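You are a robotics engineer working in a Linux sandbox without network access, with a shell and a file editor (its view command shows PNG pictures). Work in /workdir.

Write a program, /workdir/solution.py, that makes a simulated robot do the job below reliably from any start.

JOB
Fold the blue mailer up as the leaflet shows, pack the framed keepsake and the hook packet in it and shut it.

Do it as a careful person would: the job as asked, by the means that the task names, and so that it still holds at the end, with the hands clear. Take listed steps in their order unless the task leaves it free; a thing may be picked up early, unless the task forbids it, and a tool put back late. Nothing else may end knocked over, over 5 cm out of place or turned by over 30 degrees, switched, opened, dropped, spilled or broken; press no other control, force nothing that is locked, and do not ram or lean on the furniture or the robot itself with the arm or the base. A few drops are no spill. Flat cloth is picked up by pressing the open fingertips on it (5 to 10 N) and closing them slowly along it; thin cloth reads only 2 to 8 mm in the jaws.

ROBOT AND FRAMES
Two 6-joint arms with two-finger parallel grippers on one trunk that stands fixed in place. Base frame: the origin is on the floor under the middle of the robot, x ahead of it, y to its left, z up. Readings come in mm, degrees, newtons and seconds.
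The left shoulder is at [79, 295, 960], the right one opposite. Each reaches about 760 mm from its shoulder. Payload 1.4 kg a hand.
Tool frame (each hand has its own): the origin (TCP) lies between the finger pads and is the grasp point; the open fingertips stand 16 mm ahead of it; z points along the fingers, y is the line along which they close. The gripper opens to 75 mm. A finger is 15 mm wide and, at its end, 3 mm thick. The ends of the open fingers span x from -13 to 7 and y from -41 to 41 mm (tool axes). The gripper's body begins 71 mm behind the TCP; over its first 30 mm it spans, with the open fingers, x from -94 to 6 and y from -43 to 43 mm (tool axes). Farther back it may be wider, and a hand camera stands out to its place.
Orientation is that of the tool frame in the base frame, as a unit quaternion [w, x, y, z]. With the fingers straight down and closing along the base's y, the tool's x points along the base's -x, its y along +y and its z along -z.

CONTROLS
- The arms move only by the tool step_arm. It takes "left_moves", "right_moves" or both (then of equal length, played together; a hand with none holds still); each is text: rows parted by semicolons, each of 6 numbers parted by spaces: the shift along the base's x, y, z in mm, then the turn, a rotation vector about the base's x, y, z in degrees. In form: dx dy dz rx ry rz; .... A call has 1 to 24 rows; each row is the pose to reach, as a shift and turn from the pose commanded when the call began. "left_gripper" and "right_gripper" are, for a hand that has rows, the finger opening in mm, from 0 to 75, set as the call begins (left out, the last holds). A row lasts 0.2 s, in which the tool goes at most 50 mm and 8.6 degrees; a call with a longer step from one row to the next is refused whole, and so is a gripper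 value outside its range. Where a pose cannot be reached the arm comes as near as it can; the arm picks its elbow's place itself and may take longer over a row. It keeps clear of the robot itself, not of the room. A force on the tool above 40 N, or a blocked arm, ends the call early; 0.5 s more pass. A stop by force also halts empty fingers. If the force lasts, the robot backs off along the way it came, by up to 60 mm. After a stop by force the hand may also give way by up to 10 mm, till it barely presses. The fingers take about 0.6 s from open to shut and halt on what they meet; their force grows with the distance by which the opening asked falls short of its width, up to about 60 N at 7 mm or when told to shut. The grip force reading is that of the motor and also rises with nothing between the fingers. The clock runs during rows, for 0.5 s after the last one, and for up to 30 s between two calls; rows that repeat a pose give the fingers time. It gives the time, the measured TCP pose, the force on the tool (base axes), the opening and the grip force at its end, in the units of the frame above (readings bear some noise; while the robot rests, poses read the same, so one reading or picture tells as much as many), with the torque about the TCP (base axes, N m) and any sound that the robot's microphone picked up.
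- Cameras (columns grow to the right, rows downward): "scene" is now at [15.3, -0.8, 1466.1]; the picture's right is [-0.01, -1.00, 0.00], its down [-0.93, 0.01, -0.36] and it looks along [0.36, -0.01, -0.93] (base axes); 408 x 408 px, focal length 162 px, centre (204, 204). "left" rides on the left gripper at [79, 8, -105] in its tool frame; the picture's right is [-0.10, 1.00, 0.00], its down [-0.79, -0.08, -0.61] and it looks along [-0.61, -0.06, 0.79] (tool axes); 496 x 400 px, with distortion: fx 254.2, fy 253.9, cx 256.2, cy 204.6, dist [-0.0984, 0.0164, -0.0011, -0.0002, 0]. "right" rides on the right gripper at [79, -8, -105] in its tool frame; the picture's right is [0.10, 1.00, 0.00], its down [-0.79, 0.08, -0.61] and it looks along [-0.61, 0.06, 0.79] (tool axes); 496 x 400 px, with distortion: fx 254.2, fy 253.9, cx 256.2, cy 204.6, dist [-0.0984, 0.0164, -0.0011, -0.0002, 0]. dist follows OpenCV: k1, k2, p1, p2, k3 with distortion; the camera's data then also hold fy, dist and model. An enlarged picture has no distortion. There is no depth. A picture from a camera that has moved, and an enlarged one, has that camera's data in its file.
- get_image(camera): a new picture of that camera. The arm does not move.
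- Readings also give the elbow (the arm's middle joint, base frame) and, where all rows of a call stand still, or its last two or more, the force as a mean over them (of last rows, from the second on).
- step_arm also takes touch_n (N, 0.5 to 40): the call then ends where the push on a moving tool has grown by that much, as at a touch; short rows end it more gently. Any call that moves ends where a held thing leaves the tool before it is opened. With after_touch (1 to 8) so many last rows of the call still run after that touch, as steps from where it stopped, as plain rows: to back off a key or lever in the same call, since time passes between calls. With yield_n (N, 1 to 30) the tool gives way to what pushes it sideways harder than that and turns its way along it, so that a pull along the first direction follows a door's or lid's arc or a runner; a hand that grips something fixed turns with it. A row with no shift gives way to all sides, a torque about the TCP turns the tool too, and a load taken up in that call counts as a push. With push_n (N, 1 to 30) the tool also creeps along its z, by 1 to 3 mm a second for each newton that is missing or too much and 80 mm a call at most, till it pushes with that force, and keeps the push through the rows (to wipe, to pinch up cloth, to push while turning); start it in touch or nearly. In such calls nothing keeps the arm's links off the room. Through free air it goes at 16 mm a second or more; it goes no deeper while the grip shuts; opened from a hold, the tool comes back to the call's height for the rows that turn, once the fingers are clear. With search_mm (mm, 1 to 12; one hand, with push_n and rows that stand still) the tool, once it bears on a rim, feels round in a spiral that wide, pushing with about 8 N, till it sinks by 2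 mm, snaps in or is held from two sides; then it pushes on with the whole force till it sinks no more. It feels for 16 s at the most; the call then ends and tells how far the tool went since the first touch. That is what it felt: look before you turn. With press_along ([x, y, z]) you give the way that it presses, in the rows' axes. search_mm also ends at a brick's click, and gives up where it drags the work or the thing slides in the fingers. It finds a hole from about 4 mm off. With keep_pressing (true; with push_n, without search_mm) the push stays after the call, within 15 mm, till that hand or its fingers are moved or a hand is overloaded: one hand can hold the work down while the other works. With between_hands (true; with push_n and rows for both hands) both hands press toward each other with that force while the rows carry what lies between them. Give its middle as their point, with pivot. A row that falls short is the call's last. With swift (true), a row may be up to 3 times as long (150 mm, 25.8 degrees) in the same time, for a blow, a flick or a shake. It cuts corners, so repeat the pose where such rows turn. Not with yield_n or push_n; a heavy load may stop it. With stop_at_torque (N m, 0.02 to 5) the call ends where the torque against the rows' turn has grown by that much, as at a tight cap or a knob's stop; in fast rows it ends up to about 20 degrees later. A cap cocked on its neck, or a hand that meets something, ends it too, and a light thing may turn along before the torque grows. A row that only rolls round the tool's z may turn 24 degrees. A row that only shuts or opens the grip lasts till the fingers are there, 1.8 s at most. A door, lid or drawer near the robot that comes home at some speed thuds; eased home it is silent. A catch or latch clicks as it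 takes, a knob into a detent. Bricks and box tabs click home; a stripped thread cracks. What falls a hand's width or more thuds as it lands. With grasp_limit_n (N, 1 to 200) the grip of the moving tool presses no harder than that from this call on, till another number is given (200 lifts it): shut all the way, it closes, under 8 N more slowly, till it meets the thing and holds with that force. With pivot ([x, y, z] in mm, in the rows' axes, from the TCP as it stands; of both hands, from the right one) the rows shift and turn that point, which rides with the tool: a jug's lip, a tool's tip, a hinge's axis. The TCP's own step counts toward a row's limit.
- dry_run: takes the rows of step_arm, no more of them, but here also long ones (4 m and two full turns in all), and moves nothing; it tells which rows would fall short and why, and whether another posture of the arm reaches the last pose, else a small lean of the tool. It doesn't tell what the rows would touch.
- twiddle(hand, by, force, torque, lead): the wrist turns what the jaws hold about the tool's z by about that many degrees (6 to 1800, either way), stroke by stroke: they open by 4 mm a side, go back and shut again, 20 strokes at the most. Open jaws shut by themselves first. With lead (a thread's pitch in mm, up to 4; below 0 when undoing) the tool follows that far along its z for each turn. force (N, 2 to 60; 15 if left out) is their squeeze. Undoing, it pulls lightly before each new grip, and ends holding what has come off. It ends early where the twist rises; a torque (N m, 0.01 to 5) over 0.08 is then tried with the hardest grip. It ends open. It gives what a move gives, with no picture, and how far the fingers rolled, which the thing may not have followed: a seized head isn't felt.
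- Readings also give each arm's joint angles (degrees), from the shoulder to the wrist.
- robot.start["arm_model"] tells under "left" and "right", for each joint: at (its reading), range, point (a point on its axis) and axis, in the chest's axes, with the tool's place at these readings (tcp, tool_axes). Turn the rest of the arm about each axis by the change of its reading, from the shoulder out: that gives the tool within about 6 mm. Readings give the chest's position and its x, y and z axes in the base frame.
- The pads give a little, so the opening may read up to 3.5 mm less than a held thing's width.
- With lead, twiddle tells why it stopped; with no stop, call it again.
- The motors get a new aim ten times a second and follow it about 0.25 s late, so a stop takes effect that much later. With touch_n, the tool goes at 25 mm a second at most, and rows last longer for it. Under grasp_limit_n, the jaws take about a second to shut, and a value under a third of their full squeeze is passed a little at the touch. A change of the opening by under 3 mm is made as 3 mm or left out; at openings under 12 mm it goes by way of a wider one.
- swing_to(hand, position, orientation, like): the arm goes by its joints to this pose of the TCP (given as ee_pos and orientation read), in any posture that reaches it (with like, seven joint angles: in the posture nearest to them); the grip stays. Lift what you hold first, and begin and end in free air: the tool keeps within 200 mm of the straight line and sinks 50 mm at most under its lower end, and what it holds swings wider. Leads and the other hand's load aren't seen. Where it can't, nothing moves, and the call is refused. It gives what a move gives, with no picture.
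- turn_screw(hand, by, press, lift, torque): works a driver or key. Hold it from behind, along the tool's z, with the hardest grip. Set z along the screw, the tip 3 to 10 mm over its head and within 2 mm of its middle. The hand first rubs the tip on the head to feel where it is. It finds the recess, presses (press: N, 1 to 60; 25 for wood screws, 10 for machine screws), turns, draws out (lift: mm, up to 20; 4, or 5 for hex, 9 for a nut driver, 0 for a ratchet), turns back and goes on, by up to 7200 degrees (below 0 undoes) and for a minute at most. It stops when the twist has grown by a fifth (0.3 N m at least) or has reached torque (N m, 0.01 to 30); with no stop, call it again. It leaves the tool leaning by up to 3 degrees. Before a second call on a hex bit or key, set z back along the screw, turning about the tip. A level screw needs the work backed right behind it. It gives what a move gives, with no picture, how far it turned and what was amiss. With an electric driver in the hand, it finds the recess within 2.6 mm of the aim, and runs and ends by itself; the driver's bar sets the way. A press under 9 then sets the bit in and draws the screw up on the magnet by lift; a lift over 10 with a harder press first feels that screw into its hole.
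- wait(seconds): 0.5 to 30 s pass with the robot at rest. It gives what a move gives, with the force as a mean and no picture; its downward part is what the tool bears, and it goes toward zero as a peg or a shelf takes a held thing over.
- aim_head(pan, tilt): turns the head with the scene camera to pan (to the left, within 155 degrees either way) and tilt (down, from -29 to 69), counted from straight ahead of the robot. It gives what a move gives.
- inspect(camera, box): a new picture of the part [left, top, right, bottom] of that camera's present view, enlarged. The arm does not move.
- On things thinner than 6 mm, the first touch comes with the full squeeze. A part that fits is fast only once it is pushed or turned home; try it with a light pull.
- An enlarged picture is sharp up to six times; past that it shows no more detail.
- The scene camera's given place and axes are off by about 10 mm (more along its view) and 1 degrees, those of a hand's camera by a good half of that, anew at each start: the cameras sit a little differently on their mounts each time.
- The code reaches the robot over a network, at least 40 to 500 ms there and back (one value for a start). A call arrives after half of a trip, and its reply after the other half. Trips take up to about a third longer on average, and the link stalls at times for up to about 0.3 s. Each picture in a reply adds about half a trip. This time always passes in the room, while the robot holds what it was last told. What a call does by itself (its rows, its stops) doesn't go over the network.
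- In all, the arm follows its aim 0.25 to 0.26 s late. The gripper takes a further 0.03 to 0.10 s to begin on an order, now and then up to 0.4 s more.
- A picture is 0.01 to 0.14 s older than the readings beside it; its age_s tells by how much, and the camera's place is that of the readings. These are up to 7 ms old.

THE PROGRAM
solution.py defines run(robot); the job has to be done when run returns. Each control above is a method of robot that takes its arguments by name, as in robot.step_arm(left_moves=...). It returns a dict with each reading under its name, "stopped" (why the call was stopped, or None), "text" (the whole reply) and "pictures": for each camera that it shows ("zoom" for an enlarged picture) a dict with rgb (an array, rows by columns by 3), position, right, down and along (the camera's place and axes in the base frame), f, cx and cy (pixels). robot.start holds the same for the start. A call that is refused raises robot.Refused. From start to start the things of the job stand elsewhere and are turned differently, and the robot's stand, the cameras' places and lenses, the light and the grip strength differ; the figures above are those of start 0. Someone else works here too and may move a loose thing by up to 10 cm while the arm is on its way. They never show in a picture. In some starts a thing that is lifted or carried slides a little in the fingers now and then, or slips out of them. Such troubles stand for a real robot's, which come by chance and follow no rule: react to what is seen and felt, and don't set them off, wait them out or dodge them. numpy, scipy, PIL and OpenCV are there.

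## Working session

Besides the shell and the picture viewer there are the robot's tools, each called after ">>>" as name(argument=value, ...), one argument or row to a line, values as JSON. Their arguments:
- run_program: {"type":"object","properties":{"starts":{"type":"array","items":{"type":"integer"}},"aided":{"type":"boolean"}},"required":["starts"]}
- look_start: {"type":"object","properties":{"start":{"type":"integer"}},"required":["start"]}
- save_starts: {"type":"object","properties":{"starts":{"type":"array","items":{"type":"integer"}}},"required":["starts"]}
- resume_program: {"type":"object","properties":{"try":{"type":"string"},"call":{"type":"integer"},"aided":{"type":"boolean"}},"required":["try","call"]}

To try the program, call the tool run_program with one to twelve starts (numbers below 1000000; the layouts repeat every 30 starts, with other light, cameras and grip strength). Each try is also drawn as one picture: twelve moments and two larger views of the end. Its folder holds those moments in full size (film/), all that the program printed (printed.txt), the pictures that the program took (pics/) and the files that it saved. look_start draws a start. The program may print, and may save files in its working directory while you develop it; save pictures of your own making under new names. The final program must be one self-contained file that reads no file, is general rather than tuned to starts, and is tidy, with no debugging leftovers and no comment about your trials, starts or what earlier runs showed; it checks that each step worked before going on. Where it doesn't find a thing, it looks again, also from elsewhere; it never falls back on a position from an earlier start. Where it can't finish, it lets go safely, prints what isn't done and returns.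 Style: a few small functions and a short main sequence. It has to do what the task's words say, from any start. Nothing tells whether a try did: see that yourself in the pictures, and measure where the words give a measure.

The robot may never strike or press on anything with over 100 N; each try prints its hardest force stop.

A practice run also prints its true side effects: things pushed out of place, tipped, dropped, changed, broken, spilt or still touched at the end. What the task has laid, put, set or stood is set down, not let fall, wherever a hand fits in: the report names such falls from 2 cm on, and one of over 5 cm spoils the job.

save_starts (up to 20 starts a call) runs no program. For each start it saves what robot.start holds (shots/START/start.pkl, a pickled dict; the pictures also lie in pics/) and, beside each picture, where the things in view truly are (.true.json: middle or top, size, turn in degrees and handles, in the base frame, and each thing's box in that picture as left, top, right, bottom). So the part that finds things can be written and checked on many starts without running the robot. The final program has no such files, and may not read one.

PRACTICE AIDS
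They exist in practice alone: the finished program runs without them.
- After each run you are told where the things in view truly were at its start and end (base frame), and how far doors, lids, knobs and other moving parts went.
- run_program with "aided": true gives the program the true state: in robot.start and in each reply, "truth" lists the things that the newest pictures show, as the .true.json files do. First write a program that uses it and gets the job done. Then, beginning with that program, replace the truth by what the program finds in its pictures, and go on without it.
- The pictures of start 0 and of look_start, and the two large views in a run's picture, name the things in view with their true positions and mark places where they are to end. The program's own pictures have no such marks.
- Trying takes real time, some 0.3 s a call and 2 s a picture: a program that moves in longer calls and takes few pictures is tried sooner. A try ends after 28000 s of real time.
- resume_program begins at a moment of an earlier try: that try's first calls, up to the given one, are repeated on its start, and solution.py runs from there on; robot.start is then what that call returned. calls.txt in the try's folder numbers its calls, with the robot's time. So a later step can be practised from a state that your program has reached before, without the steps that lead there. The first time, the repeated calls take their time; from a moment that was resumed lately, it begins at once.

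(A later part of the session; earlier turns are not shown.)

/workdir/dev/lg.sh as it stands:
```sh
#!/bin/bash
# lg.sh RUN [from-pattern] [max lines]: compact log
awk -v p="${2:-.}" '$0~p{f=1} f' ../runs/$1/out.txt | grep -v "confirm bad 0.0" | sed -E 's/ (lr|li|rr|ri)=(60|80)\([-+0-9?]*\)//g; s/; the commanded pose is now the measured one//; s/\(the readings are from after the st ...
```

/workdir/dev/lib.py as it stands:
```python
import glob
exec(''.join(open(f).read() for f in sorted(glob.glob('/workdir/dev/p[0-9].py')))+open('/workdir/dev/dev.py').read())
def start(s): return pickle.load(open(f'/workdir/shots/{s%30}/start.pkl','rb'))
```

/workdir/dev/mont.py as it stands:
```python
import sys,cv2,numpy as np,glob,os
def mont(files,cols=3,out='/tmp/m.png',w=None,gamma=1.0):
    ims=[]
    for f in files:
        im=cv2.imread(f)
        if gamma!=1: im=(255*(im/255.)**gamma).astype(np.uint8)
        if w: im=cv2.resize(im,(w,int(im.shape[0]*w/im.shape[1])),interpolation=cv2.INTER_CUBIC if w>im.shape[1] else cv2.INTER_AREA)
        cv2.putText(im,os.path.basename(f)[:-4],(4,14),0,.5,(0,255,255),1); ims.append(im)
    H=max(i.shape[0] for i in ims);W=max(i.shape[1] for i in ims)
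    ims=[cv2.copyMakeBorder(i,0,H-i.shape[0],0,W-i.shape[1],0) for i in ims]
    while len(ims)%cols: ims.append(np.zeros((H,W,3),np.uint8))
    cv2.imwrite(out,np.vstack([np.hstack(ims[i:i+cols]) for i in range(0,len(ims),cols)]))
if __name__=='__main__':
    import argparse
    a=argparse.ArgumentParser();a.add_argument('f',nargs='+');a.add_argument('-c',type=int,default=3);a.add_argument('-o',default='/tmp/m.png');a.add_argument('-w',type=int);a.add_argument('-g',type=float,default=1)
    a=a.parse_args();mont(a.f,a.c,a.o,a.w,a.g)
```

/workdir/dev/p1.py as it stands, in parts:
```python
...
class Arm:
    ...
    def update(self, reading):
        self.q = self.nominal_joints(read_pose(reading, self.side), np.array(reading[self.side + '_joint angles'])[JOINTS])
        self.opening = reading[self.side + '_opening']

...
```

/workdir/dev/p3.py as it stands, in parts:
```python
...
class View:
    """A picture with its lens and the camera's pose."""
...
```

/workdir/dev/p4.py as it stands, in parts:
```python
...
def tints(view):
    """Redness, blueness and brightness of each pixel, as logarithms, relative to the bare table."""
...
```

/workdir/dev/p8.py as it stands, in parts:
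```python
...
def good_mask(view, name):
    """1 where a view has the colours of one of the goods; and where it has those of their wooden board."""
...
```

View /tmp/m.png

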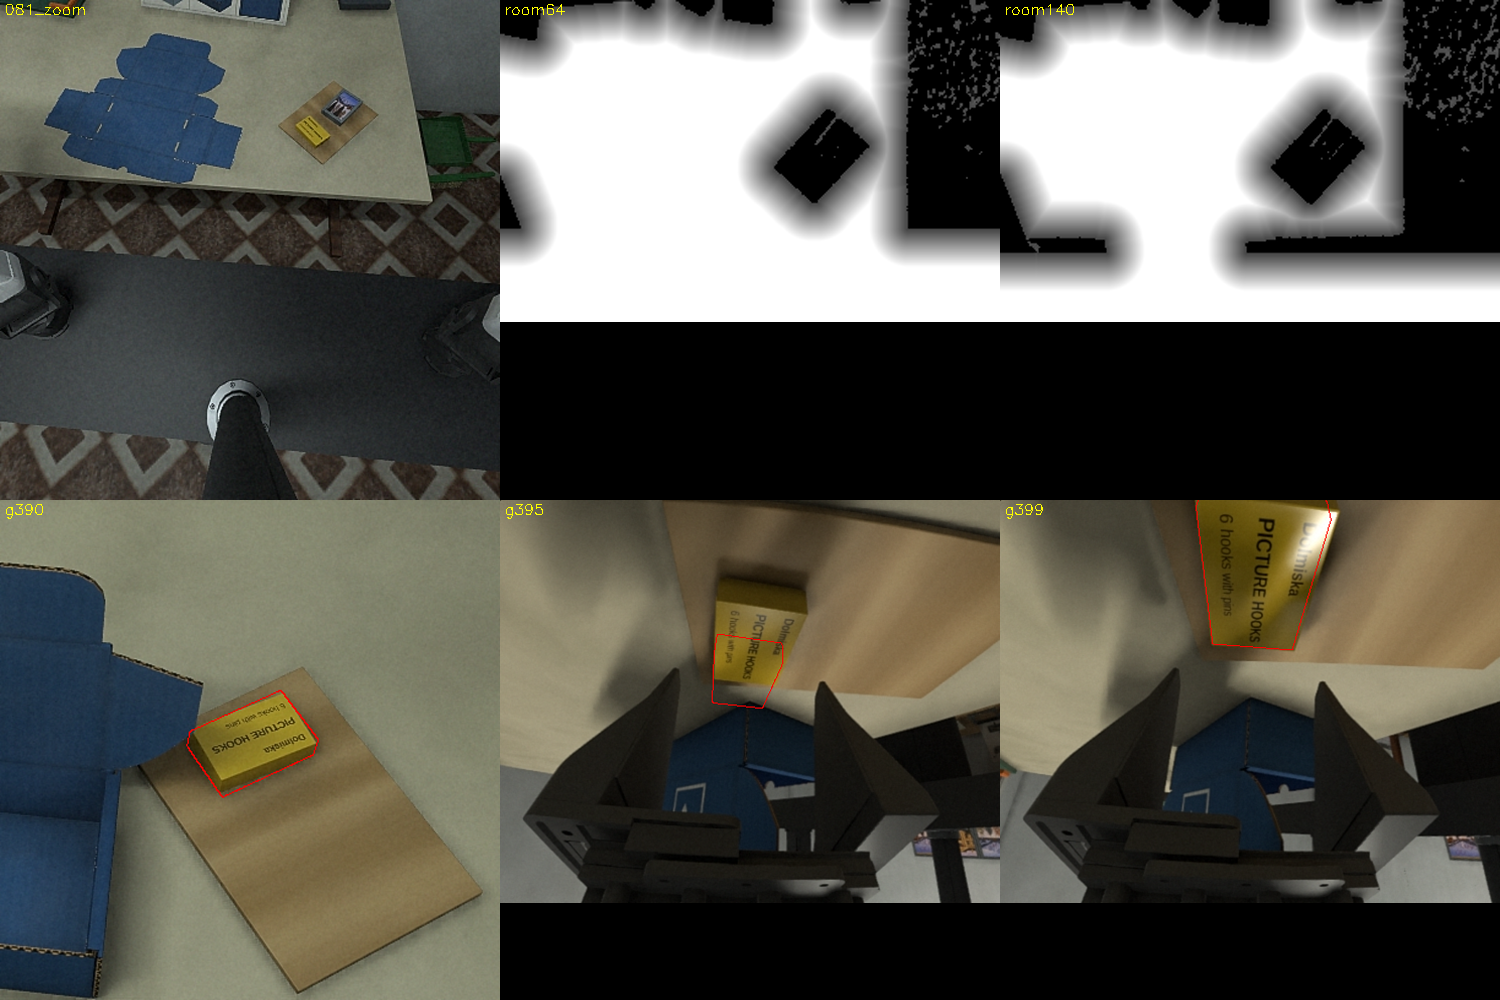

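```bash
cd /workdir/dev; for s in 71 74 68; do echo "--- $s"; grep -E "calibrated|STOP|Trying|clicks|not done|Trace|Error" ../runs/042_start$s/out.txt | grep -v "no longer where" | cut -c1-130 | head -14; done; echo; ./lg.sh 042_start71 "right wing" 200 | grep -E "held|pressed|pinch|look.*\| [A-Z]|not done" | sed -E 's/ F\[[^]]*\]//g; s/ p\[[^]]*\]//g'| cut -c1-150
```

```text
--- 71
calibrated 65 [326.3   1.2 -11.2]
   STOP 73 stopped in row 8 (right hand): the force on the tool passed its limit at 44 N (the readings are from after the stop); t
   STOP 100 stopped in row 5 (left hand): the force on the tool passed its limit at 40 N (the readings are from after the stop); t
   STOP 105 stopped in row 6 (left hand): the force on the tool passed its limit at 40 N (the readings are from after the stop); t
   STOP 303 stopped in row 4 (right hand): the held thing left the tool; the commanded pose is now the measured one
#314 clicks 2 | d(-2 2 0) F=88 B=88 rfe=90 ro=90 rr=80? ri=99
#346 clicks 4 | d(-2 2 0) F=89 lo=90 lr=81? li=98
--- 74
calibrated 63 [463.9 124.2 -36.6]
   STOP 165 stopped in row 3 (left hand): the force on the tool passed its limit at 40 N (the readings are from after the stop); t
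#369 clicks 2 | d(-3 3 0) F=88 B=88 rfe=90 ro=90 rr=81? ri=98
#401 clicks 4 | d(-3 3 0) F=89 B=89 lbe=90? lo=90 lr=80? li=99
The job is not done; it failed at: folding the right wing in
--- 68
calibrated 63 [475.9 198.2   9. ]
#324 clicks 2 | F=88 B=88 rfe=90 rbe=90? ro=90 rr=80? ri=100
   STOP 360 stopped in row 3 (left hand): the held thing left the tool; the commanded pose is now the measured one
#370 clicks 4 | F=89 B=89 lbe=90? lo=90 lr=81? li=98
The job is not done; it failed at: keeping sight of the mailer

#425 pinch 2.3 | d(0 4 0) tilt 1 z 2 | l [62.8 26.1 170.4] e[0.1 1.1 1.5] o2
#432 held | d(-17 19 -1) tilt 2 z 4 L=-2 rw=4 | r [38.9 -57.2 127.9] e[5.2 0.6 2.4] o21 | l [51.5 34.9 171.6] e[-11.2 9.9 2.8] o2
#438 look bad 0.000 at [391 62 0] moved [-3.6 5.6 -0.2] err [2.5 -2.6 -0.4] | L=2(+3?) T=-2(-1?) rw=7(+4?)
#446 pinch 2.4 | d(-1 3 0) L=0 rw=3 | l [63.3 25.6 169.8] e[-1.1 0.6 0.9] o2
#453 held | d(-16 15 -1) L=-3 rw=12 | r [40. -57.5 128.] e[5.2 0.3 2.2] o20 | l [51.6 33.9 169.9] e[-12.8 8.9 1.1] o2
#459 look bad 0.000 at [384 62 -1] moved [-6.5 0. -1.1] err [2.2 -2.3 0.5] | L=2(+3?) T=-2(-1?) rw=16(+3?)
#466 pinch 2.4 | d(1 2 -1) L=0 | l [63.2 22.8 169.1] e[-0.9 -2.2 0.2] o2
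#473 held | d(6 8 0) rw=141 | r [28.3 -59.9 121.9] e[-6.4 -2. -3.9] o21 | l [66.4 27.1 170.3] e[2.3 2.1 1.4] o2
#479 look bad 0.000 at [401 63 -1] moved [16.7 0.9 0.1] err [2.8 -2.7 -0.4] | L=5(+4?) T=-3(-2?) rw=84(+0?)
#485 pinch 2.3 | d(-3 2 0) rw=84 | r [59.1 -25.3 170.9] e[1. -0.3 2.2] o2
#492 held | d(0 -4 -1) lw=140 | l [22.7 56.2 122.1] e[-8.1 -1.6 -2.5] o21 | r [61.6 -30. 171.3] e[3.5 -5. 2.6] o2
#499 look bad 0.004 at [411 56 -2] moved [10. -6.5 -1.8] err [3. -2.9 -0.2] | L=5(+4?) T=-2(-2?) lw=85(+1)
#546 pinch 2.1 | d(-3 3 0) lw=84 | l [56.7 1.5 201.3] e[-0.4 -0.6 -0.9] o2
#551 held | d(-1 3 -1) B=84 L=-14 T=107 | l [92.2 4.2 174.8] e[1.6 2.1 0.9] o2 | r [-14.9 -101.2 64.3] e[-2.9 -1.2 0.3] o0
#560 look bad 0.008 at [413 59 -2] moved [1.5 3.3 0.3] err [2.6 -2.7 0.1] | L=6(+5?) T=62(-2?)
#586 pressed | d(-3 3 1) B=89 L=28 T=94 rr=89 ri=91 | l [-0.6 -1.3 85.6] e[36.7 -0.5 21.2] o75
#595 look bad 0.003 at [388 67 10] moved [-25.4 6.9 11.8] err [1.9 -3.7 -0.1] | L=22(+5?) T=74(+0)
#620 pressed | d(-3 5 1) B=91 L=40 T=125 lw=87 rr=94 ri=86 rw=88 | l [1.4 -3. 73.4] e[38.8 -2.2 9.] o75
#629 look bad 0.009 at [357 70 23] moved [-29.2 7.8 13.8] err [-0.6 -5.7 -0.4] | L=23(+5) T=77(+1)
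#657 pressed | d(-5 8 2) L=83 T=96 lw=89 | l [-29.2 1.1 68.2] e[8.1 1.8 3.8] o74
#667 look bad 0.000 at [351 71 26] moved [-5.3 3.1 2.7] err [-0.7 -5.1 0.4] | L=67(-16?) T=-2(-98?)
#692 pressed | d(-27 12 16) | l [-21.4 5.5 71.8] e[15.9 6.3 7.4] o74
#702 look bad 0.001 at [322 64 42] moved [-29. 6.7 15.5] err [-3.5 -4.8 -0.2] | L=86(+3?) T=91(-5?)
```

```bash
cd /workdir/dev; grep -l "wing" e*.py bak/v0/* | tr '\n' ' '; grep -n -A28 "def fold_wing" bak/v0/p*.py | grep -n "opening" ; grep -h -B1 -A1 "w=1[345]" ../runs/03*/out.txt | cut -c1-200 | head -20; grep -n "right wing in\|left wing in\|tuck flap\|shutting" ../runs/042_start71/out.txt; sed -n 1,3p ../runs/042_start71/calls.txt | cut -c1-150
```

```text
e17.py e22.py bak/v0/dev.py bak/v0/p1.py bak/v0/p2.py bak/v0/p3.py bak/v0/p7.py bak/v0/p8.py 12:bak/v0/p8.py-58-    def at(angle, opening, outward=0):
14:bak/v0/p8.py-60-        return tool(rig, place + (0, s * outward, 0), hand(-90 * s, 0, 62), (-8, s * opening / 2, 16))
23:bak/v0/p8.py-69-        opening = 42 * sind(angle) + CARD
24:bak/v0/p8.py-70-        rig.move(grip={side: opening}, pace=10, rows=2, push={side: -s * 1.5 * rig.box[:3, 1]}, **{side: at(angle, opening)})
#331 . | d(-2 5 0) rw=129 | r [ 17.2 -69.3 124.8] e[ 0.8 -2.7 -1.3] F[-6 -5  0] o33 p[0 2 0]
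#332 . | d(-2 5 0) rw=142 | r [ 23.7 -60.4 124.3] e[-5.5 -0.8 -1.7] F[-6 -4  0] o24 p[0 2 0]
#333 held | d(-2 5 0)  | r [ 24.2 -60.1 124.5] e[-5.  -0.5 -1.5] F[-6 -4  0] o24 p[0 2 0] | l [ 61.6  29.3 167.8] e[-2.2  4.3 -1.1] F[ 4 -1  3] o2
--
#339  | F=89? B=90? lfe=90 lbe=90 lo=90 lr=81 li=98 rfe=90? rbe=90? ro=90? rr=80? ri=99? rw=86?
#354 held | d(3 -2 0) T=2 lw=140 | l [ 23.1  61.6 122.2] e[-4.1  2.  -3.4] F[-7  0  0] o24 p[ 0 -2  0] | r [ 61.5 -28.8 166.2] e[ 0.5 -3.8 -2.7] F[-3 -3  1] o2
#361  | F=89? B=90? lfe=90 lbe=90 lo=90 lr=81 li=98 lw=84 rfe=90? rbe=90? ro=90? rr=80? ri=99? rw=86?
87:== folding the right wing in 418
91:== folding the right wing in 438
95:== folding the right wing in 459
99:== folding the left wing in 479
119:== creasing the tuck flap 532
123:== shutting the lid 560
126:== shutting the lid 595
129:== shutting the lid 629
133:== shutting the lid 667
1 4.7 s step_arm
2 6.3 s step_arm
3 7.9 s aim_head
```

```bash
cd /workdir/dev; cat > /tmp/g3.py <<'EOF'
exec(open('/workdir/dev/lib.py').read())
def load(f):
    d=pickle.load(open('/workdir/runs/'+f,'rb')); v=View.__new__(View); v.__dict__.update(d[0]); return v,d
for f in ('042_start82/g395.pkl','042_start82/g399.pkl','042_start60/g424.pkl','042_start82/g390.pkl'):
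    v,d=load(f); r,b,br=tints(v); t=d[1]['hook packet']
    logs=np.log(v.rgb.astype(float)+4)
    print(f,'table ref',(logs[200,200]-np.array([r[200,200]+br[200,200],br[200,200],b[200,200]+br[200,200]])).round(2).tolist())
    m,w=good_mask(v,'hook packet')
    cv2.imwrite('/tmp/a%s.png'%f[-7:-4],np.hstack([v.rgb[:,:,::-1],np.dstack([np.clip(-b*150,0,255)]*3).astype(np.uint8),np.dstack([m*255,w*255,m*255]).astype(np.uint8)]))
EOF
python3 /tmp/g3.py; python3 mont.py /tmp/a395.png /tmp/a424.png -c 1 -w 1200
```

```text
042_start82/g395.pkl table ref [5.09, 5.04, 4.83]
042_start82/g399.pkl table ref [5.11, 5.04, 4.87]
042_start60/g424.pkl table ref [4.82, 4.85, 4.79]
042_start82/g390.pkl table ref [4.93, 4.94, 4.72]
```

View /tmp/m.png

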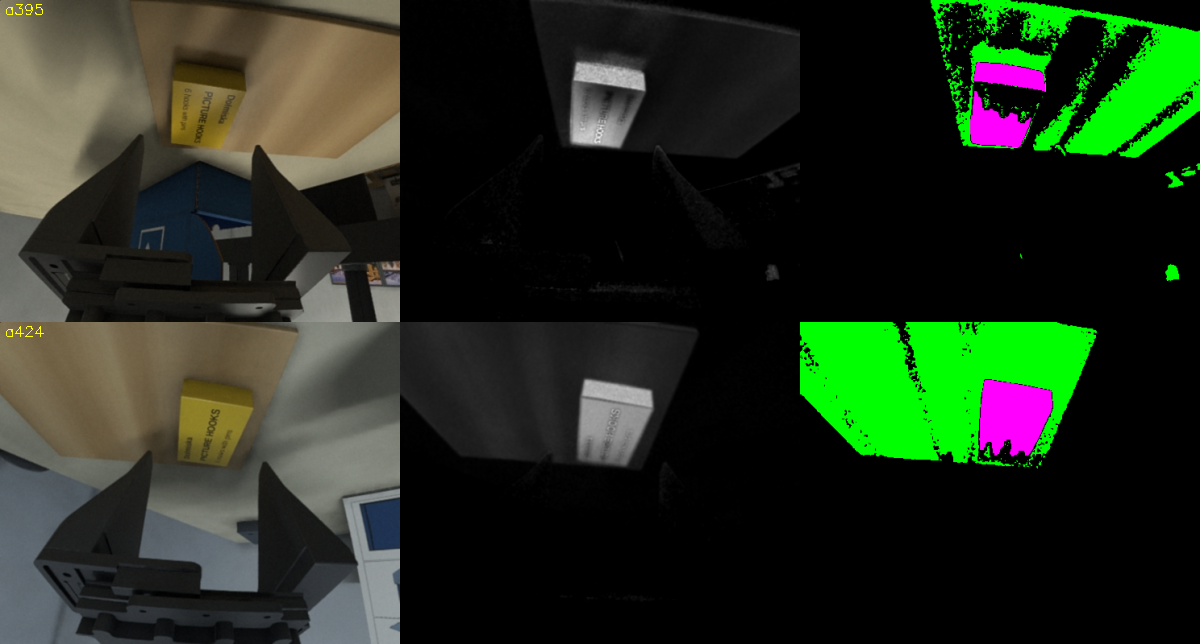

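```bash
cd /workdir/dev; cat > /tmp/g4.py <<'EOF'
exec(open('/workdir/dev/lib.py').read())
def load(f):
    d=pickle.load(open(f,'rb')); v=View.__new__(View); v.__dict__.update(d[0]); return v,d
fs=[f for f in sorted(glob.glob('/workdir/runs/04[02]*/g*.pkl'))]
ims=[];seen_=set()
for f in fs:
    v,d=load(f)
    if not v.dist.any(): continue
    k=f.split('/')[-2]; n=sum(1 for s in seen_ if s[0]==k)
    if n>=3: continue
    seen_.add((k,f))
    r,b,br=tints(v)
    y=(b<-0.42)&(b<-2.2*r-0.1); w=(r>0.06)&(b<-0.06)&~y
    kp=((b>0.07)&(r>-0.33))
    o=v.rgb.copy(); o[y]=(255,0,255); o[w]=o[w]*0.6+np.array((0,100,0)); o[kp]=o[kp]*.4+np.array((0,150,150))
    ims.append(cv2.resize(o[:260],(330,173)))
ims=ims[:20]+[np.zeros_like(ims[0])]*(20-len(ims[:20]))
cv2.imwrite('/tmp/m.png',np.vstack([np.hstack(ims[i:i+5]) for i in range(0,20,5)])[:,:,::-1])
EOF
python3 /tmp/g4.py
```

```text
(no output)
```

View /tmp/m.png

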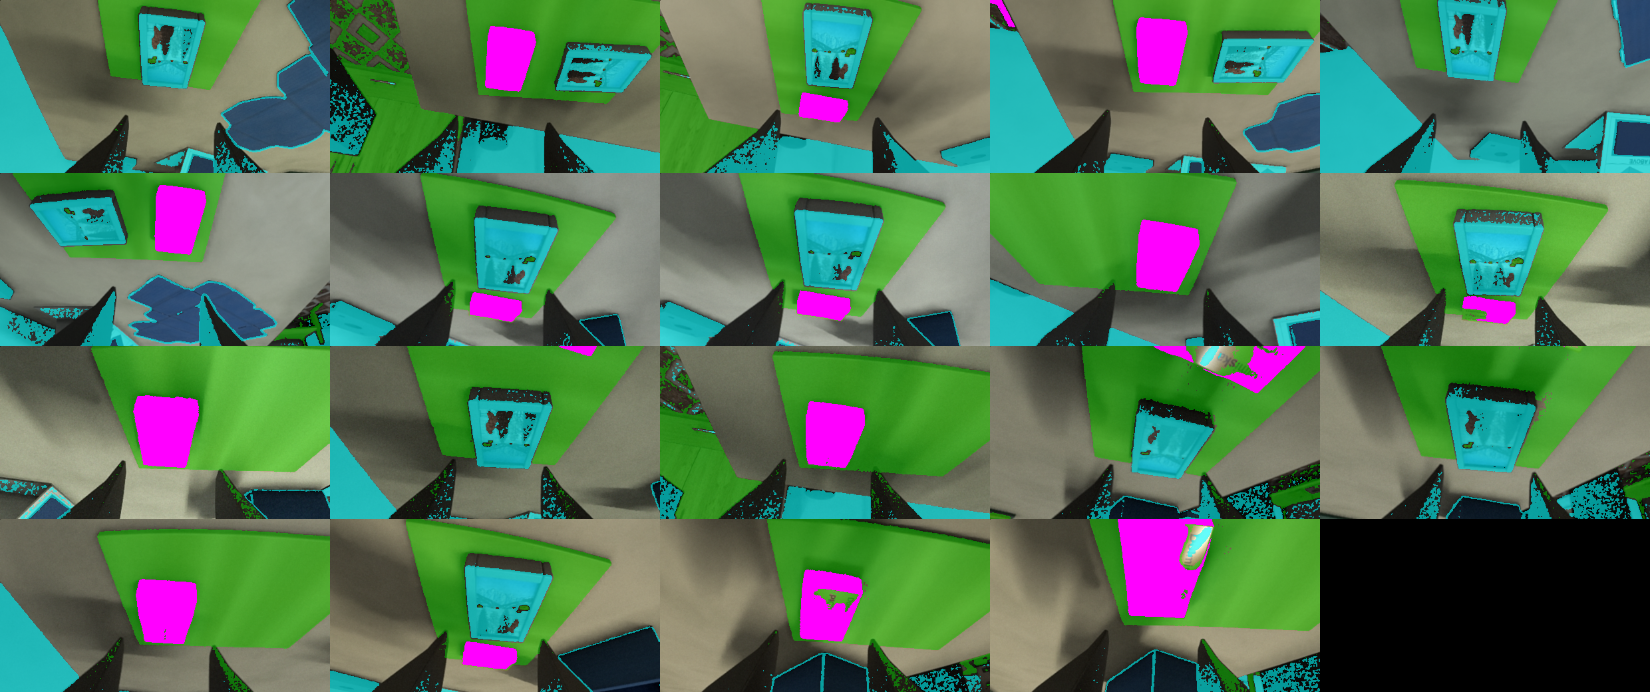

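```bash
cd /workdir/dev; ./lg.sh 042_start71 . 22 170; echo; ./lg.sh 042_start74 . 40 150 | grep -v "^==" | head -24; grep -h -A2 "squeezed" ../runs/042_start{60,82,68}/out.txt ../runs/040_start*/out.txt | grep -E "prised|look" | cut -c1-110 | sed -E 's/ +/ /g; s/bad.*\|//'
```

```text
calibration share 0.93 [0.3 -1.1 -0.2 -2.6 -2.2 -1.9] [-1.4 -1.1 1. -0.9 -0. 0.7]
calibrated 65 [326.3 1.2 -11.2]
position [326.3 1.2 -11.2] -> [388. 92. 0.] edge 204
 STOP 73 stopped in row 8 (right hand): the force on the tool passed its limit at 44 N 
#79 look bad 0.000 at [348 29 -10] moved [-39.9 -62.7 -10.3] err [0.8 -0.9 -0.1] | 
position [348.1 29.3 -10.3] -> [388. 92. 0.] edge 204
#90 look bad 0.000 at [390 86 -3] moved [1.8 -5.7 -3.2] err [1.8 -2.6 -0.] | 
== raising the front wall 90
 STOP 100 stopped in row 5 (left hand): the force on the tool passed its limit at 40 N 
#102 squeezed | d(-3 3 0) | l [-90.5 42.3 4.] e[-0.1 -0.7 0.2] F[-1 0 3] o63
 STOP 105 stopped in row 6 (left hand): the force on the tool passed its limit at 40 N 
#107 prised | d(-2 3 0) | l [-80. 40.9 30.2] e[-0. 0.1 0.5] F[1 0 2] o65
#112 look bad 0.000 at [395 84 -3] moved [5.3 -1.8 -0.1] err [2.1 -2.7 -0.1] | F=0(-1?)
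== raising the front wall 112
#121 squeezed | d(-3 3 0) | l [-92.7 46.2 0.6] e[-5.2 6.6 -3.3] F[-5 1 28] o65 p[0 0 -25]
#124 prised | d(-3 3 0) F=51 | l [-77.5 43.1 25.] e[-6.7 3.6 -0.9] F[-4 2 27] o57 p[0 0 -25]
#129 look bad 0.000 at [398 84 -4] moved [3. 0.1 -0.3] err [2. -1.8 -0.4] | F=23(-1)
== raising the front wall 129
#148 pinch 2.5 | d(-1 3 -1) F=91 | l [-58.9 39.6 45.8] e[2.6 -0.9 2.4] F[-4 0 5] o2 p[2 0 1]
#157 held | d(4 0 8) F=140 lfe=-7 rfe=-7 | l [-25.8 33.2 31.6] e[-6.7 -7.4 3.7] F[-8 -2 6] o3 p[0 0 -4]
#162 look bad 0.000 at [396 89 -3] moved [-2.2 4.5 0.3] err [3.1 -2.1 -0.1] | F=83(-1)
== raising the back wall 162

calibration share 0.93 [-0.6 -0.7 -0. -1.2 -0.4 2.] [0.9 -1.4 0.6 -2.8 1.8 0.2]
calibrated 63 [463.9 124.2 -36.6]
position [463.9 124.2 -36.6] -> [382. 104. 0.] edge 304
#75 look bad 0.000 at [415 116 -16] moved [32.9 12.2 -16.3] err [1.8 -2.1 0.2] | 
position [414.9 116.2 -16.3] -> [382. 104. 0.] edge 304
#86 look bad 0.000 at [402 113 -10] moved [19.8 8.8 -9.8] err [1.9 -2.1 -0.2] | 
position [401.8 112.8 -9.8] -> [382. 104. 0.] edge 304
#97 look bad 0.000 at [396 111 -7] moved [13.8 6.9 -7.] err [2. -2.2 0.6] | 
position [395.8 110.9 -7.] -> [382. 104. 0.] edge 304
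#108 look bad 0.000 at [395 110 -6] moved [12.8 6.3 -6.] err [2. -2.8 0.6] | 
position [394.8 110.3 -6.] -> [382. 104. 0.] edge 304
#119 look bad 0.000 at [393 109 -5] moved [11.3 5.4 -5.] err [2.6 -2.8 0.6] | 
position [393.3 109.4 -5.] -> [382. 104. 0.] edge 304
#130 look bad 0.000 at [392 109 -5] moved [10.5 5.1 -4.8] err [1.8 -3.3 -0.2] | 
position [392.5 109.1 -4.8] -> [382. 104. 0.] edge 304
#141 look bad 0.000 at [392 109 -5] moved [10.4 5.4 -4.6] err [2.7 -2.9 0.] | 
position [392.4 109.4 -4.6] -> [382. 104. 0.] edge 304
#152 look bad 0.000 at [392 109 -4] moved [10. 5.5 -4.3] err [2.3 -2.8 0.3] | 
#162 squeezed | d(-2 3 0) | l [-93.8 45.3 -1.9] e[-6.2 5.7 -5.7] F[-4 1 24] o59 p[0 0 -25]
#164 prised | d(-4 4 1) F=2 | l [-72.2 42.8 7.7] e[5.6 3.2 -12.] F[1 0 22] o23 p[0 0 -25]
 STOP 165 stopped in row 3 (left hand): the force on the tool passed its limit at 40 N 
#171 look bad 0.000 at [388 110 -4] moved [-3.7 0.6 0.6] err [2.7 -3. -0.1] | F=0(-3)
#181 squeezed | d(-3 3 0) | l [-92.9 45.9 -1.9] e[-5.4 6.4 -5.7] F[-5 1 24] o62 p[0 0 -25]
#184 prised | d(-3 3 0) F=53 | l [-75.3 43.7 22.3] e[-4.7 4.1 -3.2] F[-4 1 26] o57 p[0 0 -25]
#88 prised | d(2 0 -1) F=6 | l [-75.3 43.1 12.7] e[ 3.9 3.6 -7.8] F[ 0 -2 22] o37 p[ 0 0 -25]
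#93 look  F=6(+0)
#103 prised | d(2 1 0) F=59 | l [-75.1 43.4 24. ] e[-4.6 3.9 -1.6] F[-1 1 26] o57 p[ 0 0 -25]
#108 look  F=30(+1)
#86 prised | d(-5 -1 0) F=2 | l [-75.1 40.2 9.4] e[ 2.7 0.6 -10.4] F[-1 0 19] o29 p[ 0 0 -25]
#91 look  F=1(-2)
#102 prised | d(-4 -1 1) F=55 | l [-76.1 39.9 22.9] e[-5.5 0.3 -2.6] F[-4 1 25] o57 p[ 0 0 -25]
#107 look  F=26(-1)
#98 prised | F=2 | l [-74.3 42.6 10.9] e[ 3.5 3. -8.9] F[-1 -2 22] o31 p[ 0 0 -25]
#103 look  F=1(-2)
#129 prised | F=52 | l [-76.5 43. 23.4] e[-5.8 3.4 -2.2] F[-4 -1 26] o57 p[ 0 0 -25]
#134 look  F=23(-1)
#139 prised | d(-3 0 1) F=46 | l [-78.1 41.8 23.7] e[-7.4 2.2 -2.1] F[-5 0 27] o57 p[ 0 0 -25]
#144 look  F=19(-1)
#138 prised | F=42 | l [-77.7 41. 20.5] e[-6.9 1.4 -5.3] F[-4 0 25] o57 p[ 0 0 -25]
#143 look  F=16(-2)
#134 prised | d(-3 2 0) F=52 | l [-78. 44.5 23.8] e[-7.2 4.9 -1.9] F[-3 1 27] o57 p[ 0 0 -25]
#139 look  F=24(-1?)
```

```bash
cd /workdir/dev; cat /tmp/calls.py; python3 /tmp/calls.py 042_start71 69 75 right | cut -c1-200
```

```text
exec(open('/workdir/dev/lib.py').read())
run,a,b,side=sys.argv[1],int(sys.argv[2]),int(sys.argv[3]),sys.argv[4]
log=pickle.load(open(f'/workdir/runs/{run}/log.pkl','rb')); states,_=pickle.load(open(f'/workdir/runs/{run}/states.pkl','rb'))
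for n,name,kw,r,arms in log:
    if a<=n<=b:
        st,ad,_,true,things=pickle.loads(states[n]); arm=Arm.__new__(Arm); arm.__dict__.update(ad[side]); Bi=inv(st['box'])
        print(n,name,{k[:7]:v for k,v in kw.items() if k.endswith('gripper') or 'limit' in k},apply(Bi@arm.true(),TIP),'e',apply(Bi@arm.true(),TIP)-apply(Bi@arm.goal,TIP),'rot',turn_of((Bi@arm.true())[:3,:3]@(Bi@arm.goal)[:3,:3].T),'F',np.round(r.get(side+'_ft_force',[0])),'p',np.round(arm.push[:3]),'o%.0f'%arm.opening,' '.join('%s=%d'%(SHORT[k],true[k]) for k in true if SHORT[k] in sys.argv[5:]))
69 inspect {} [   0.5 -130.5   18.1] e [-2.3 -1.  -1.5] rot [-0.3  0.5 -0.1] F [0] p [0. 0. 0.] o0 
70 step_arm {} [  -0.4 -135.8    5.7] e [-3.1 -6.3  0.1] rot [-1.   0.9 -0.2] F [-4. -2. 15.] p [ 0.  0. -4.] o0 
71 step_arm {} [  -1.6 -135.4    4.8] e [-4.3 -5.9 -0.8] rot [-1.5  1.4 -0.3] F [-6. -4. 22.] p [  0.   0. -12.] o0 
72 step_arm {} [  -1.  -133.4    4.8] e [-11.5 -15.3  -0.9] rot [-3.1  3.2 -0.8] F [ -9. -10.  26.] p [  3.   3. -12.] o0 
73 step_arm {} [  18.  -107.8    5.3] e [-61.8 -94.7  -0.3] rot [-8.4  6.1 -1.6] F [2. 3. 2.] p [  3.   3. -12.] o0 
74 swing_to {} [  18.  -107.9    5.4] e [-61.8 -94.8  -0.2] rot [-8.3  6.  -1.6] F [3. 2. 1.] p [  3.   3. -12.] o0 
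75 swing_to {} [  18.3 -107.9    5.4] e [0.3 0.1 0. ] rot [-0.  0. -0.] F [ 0. -1.  2.] p [0. 0. 0.] o0 
```

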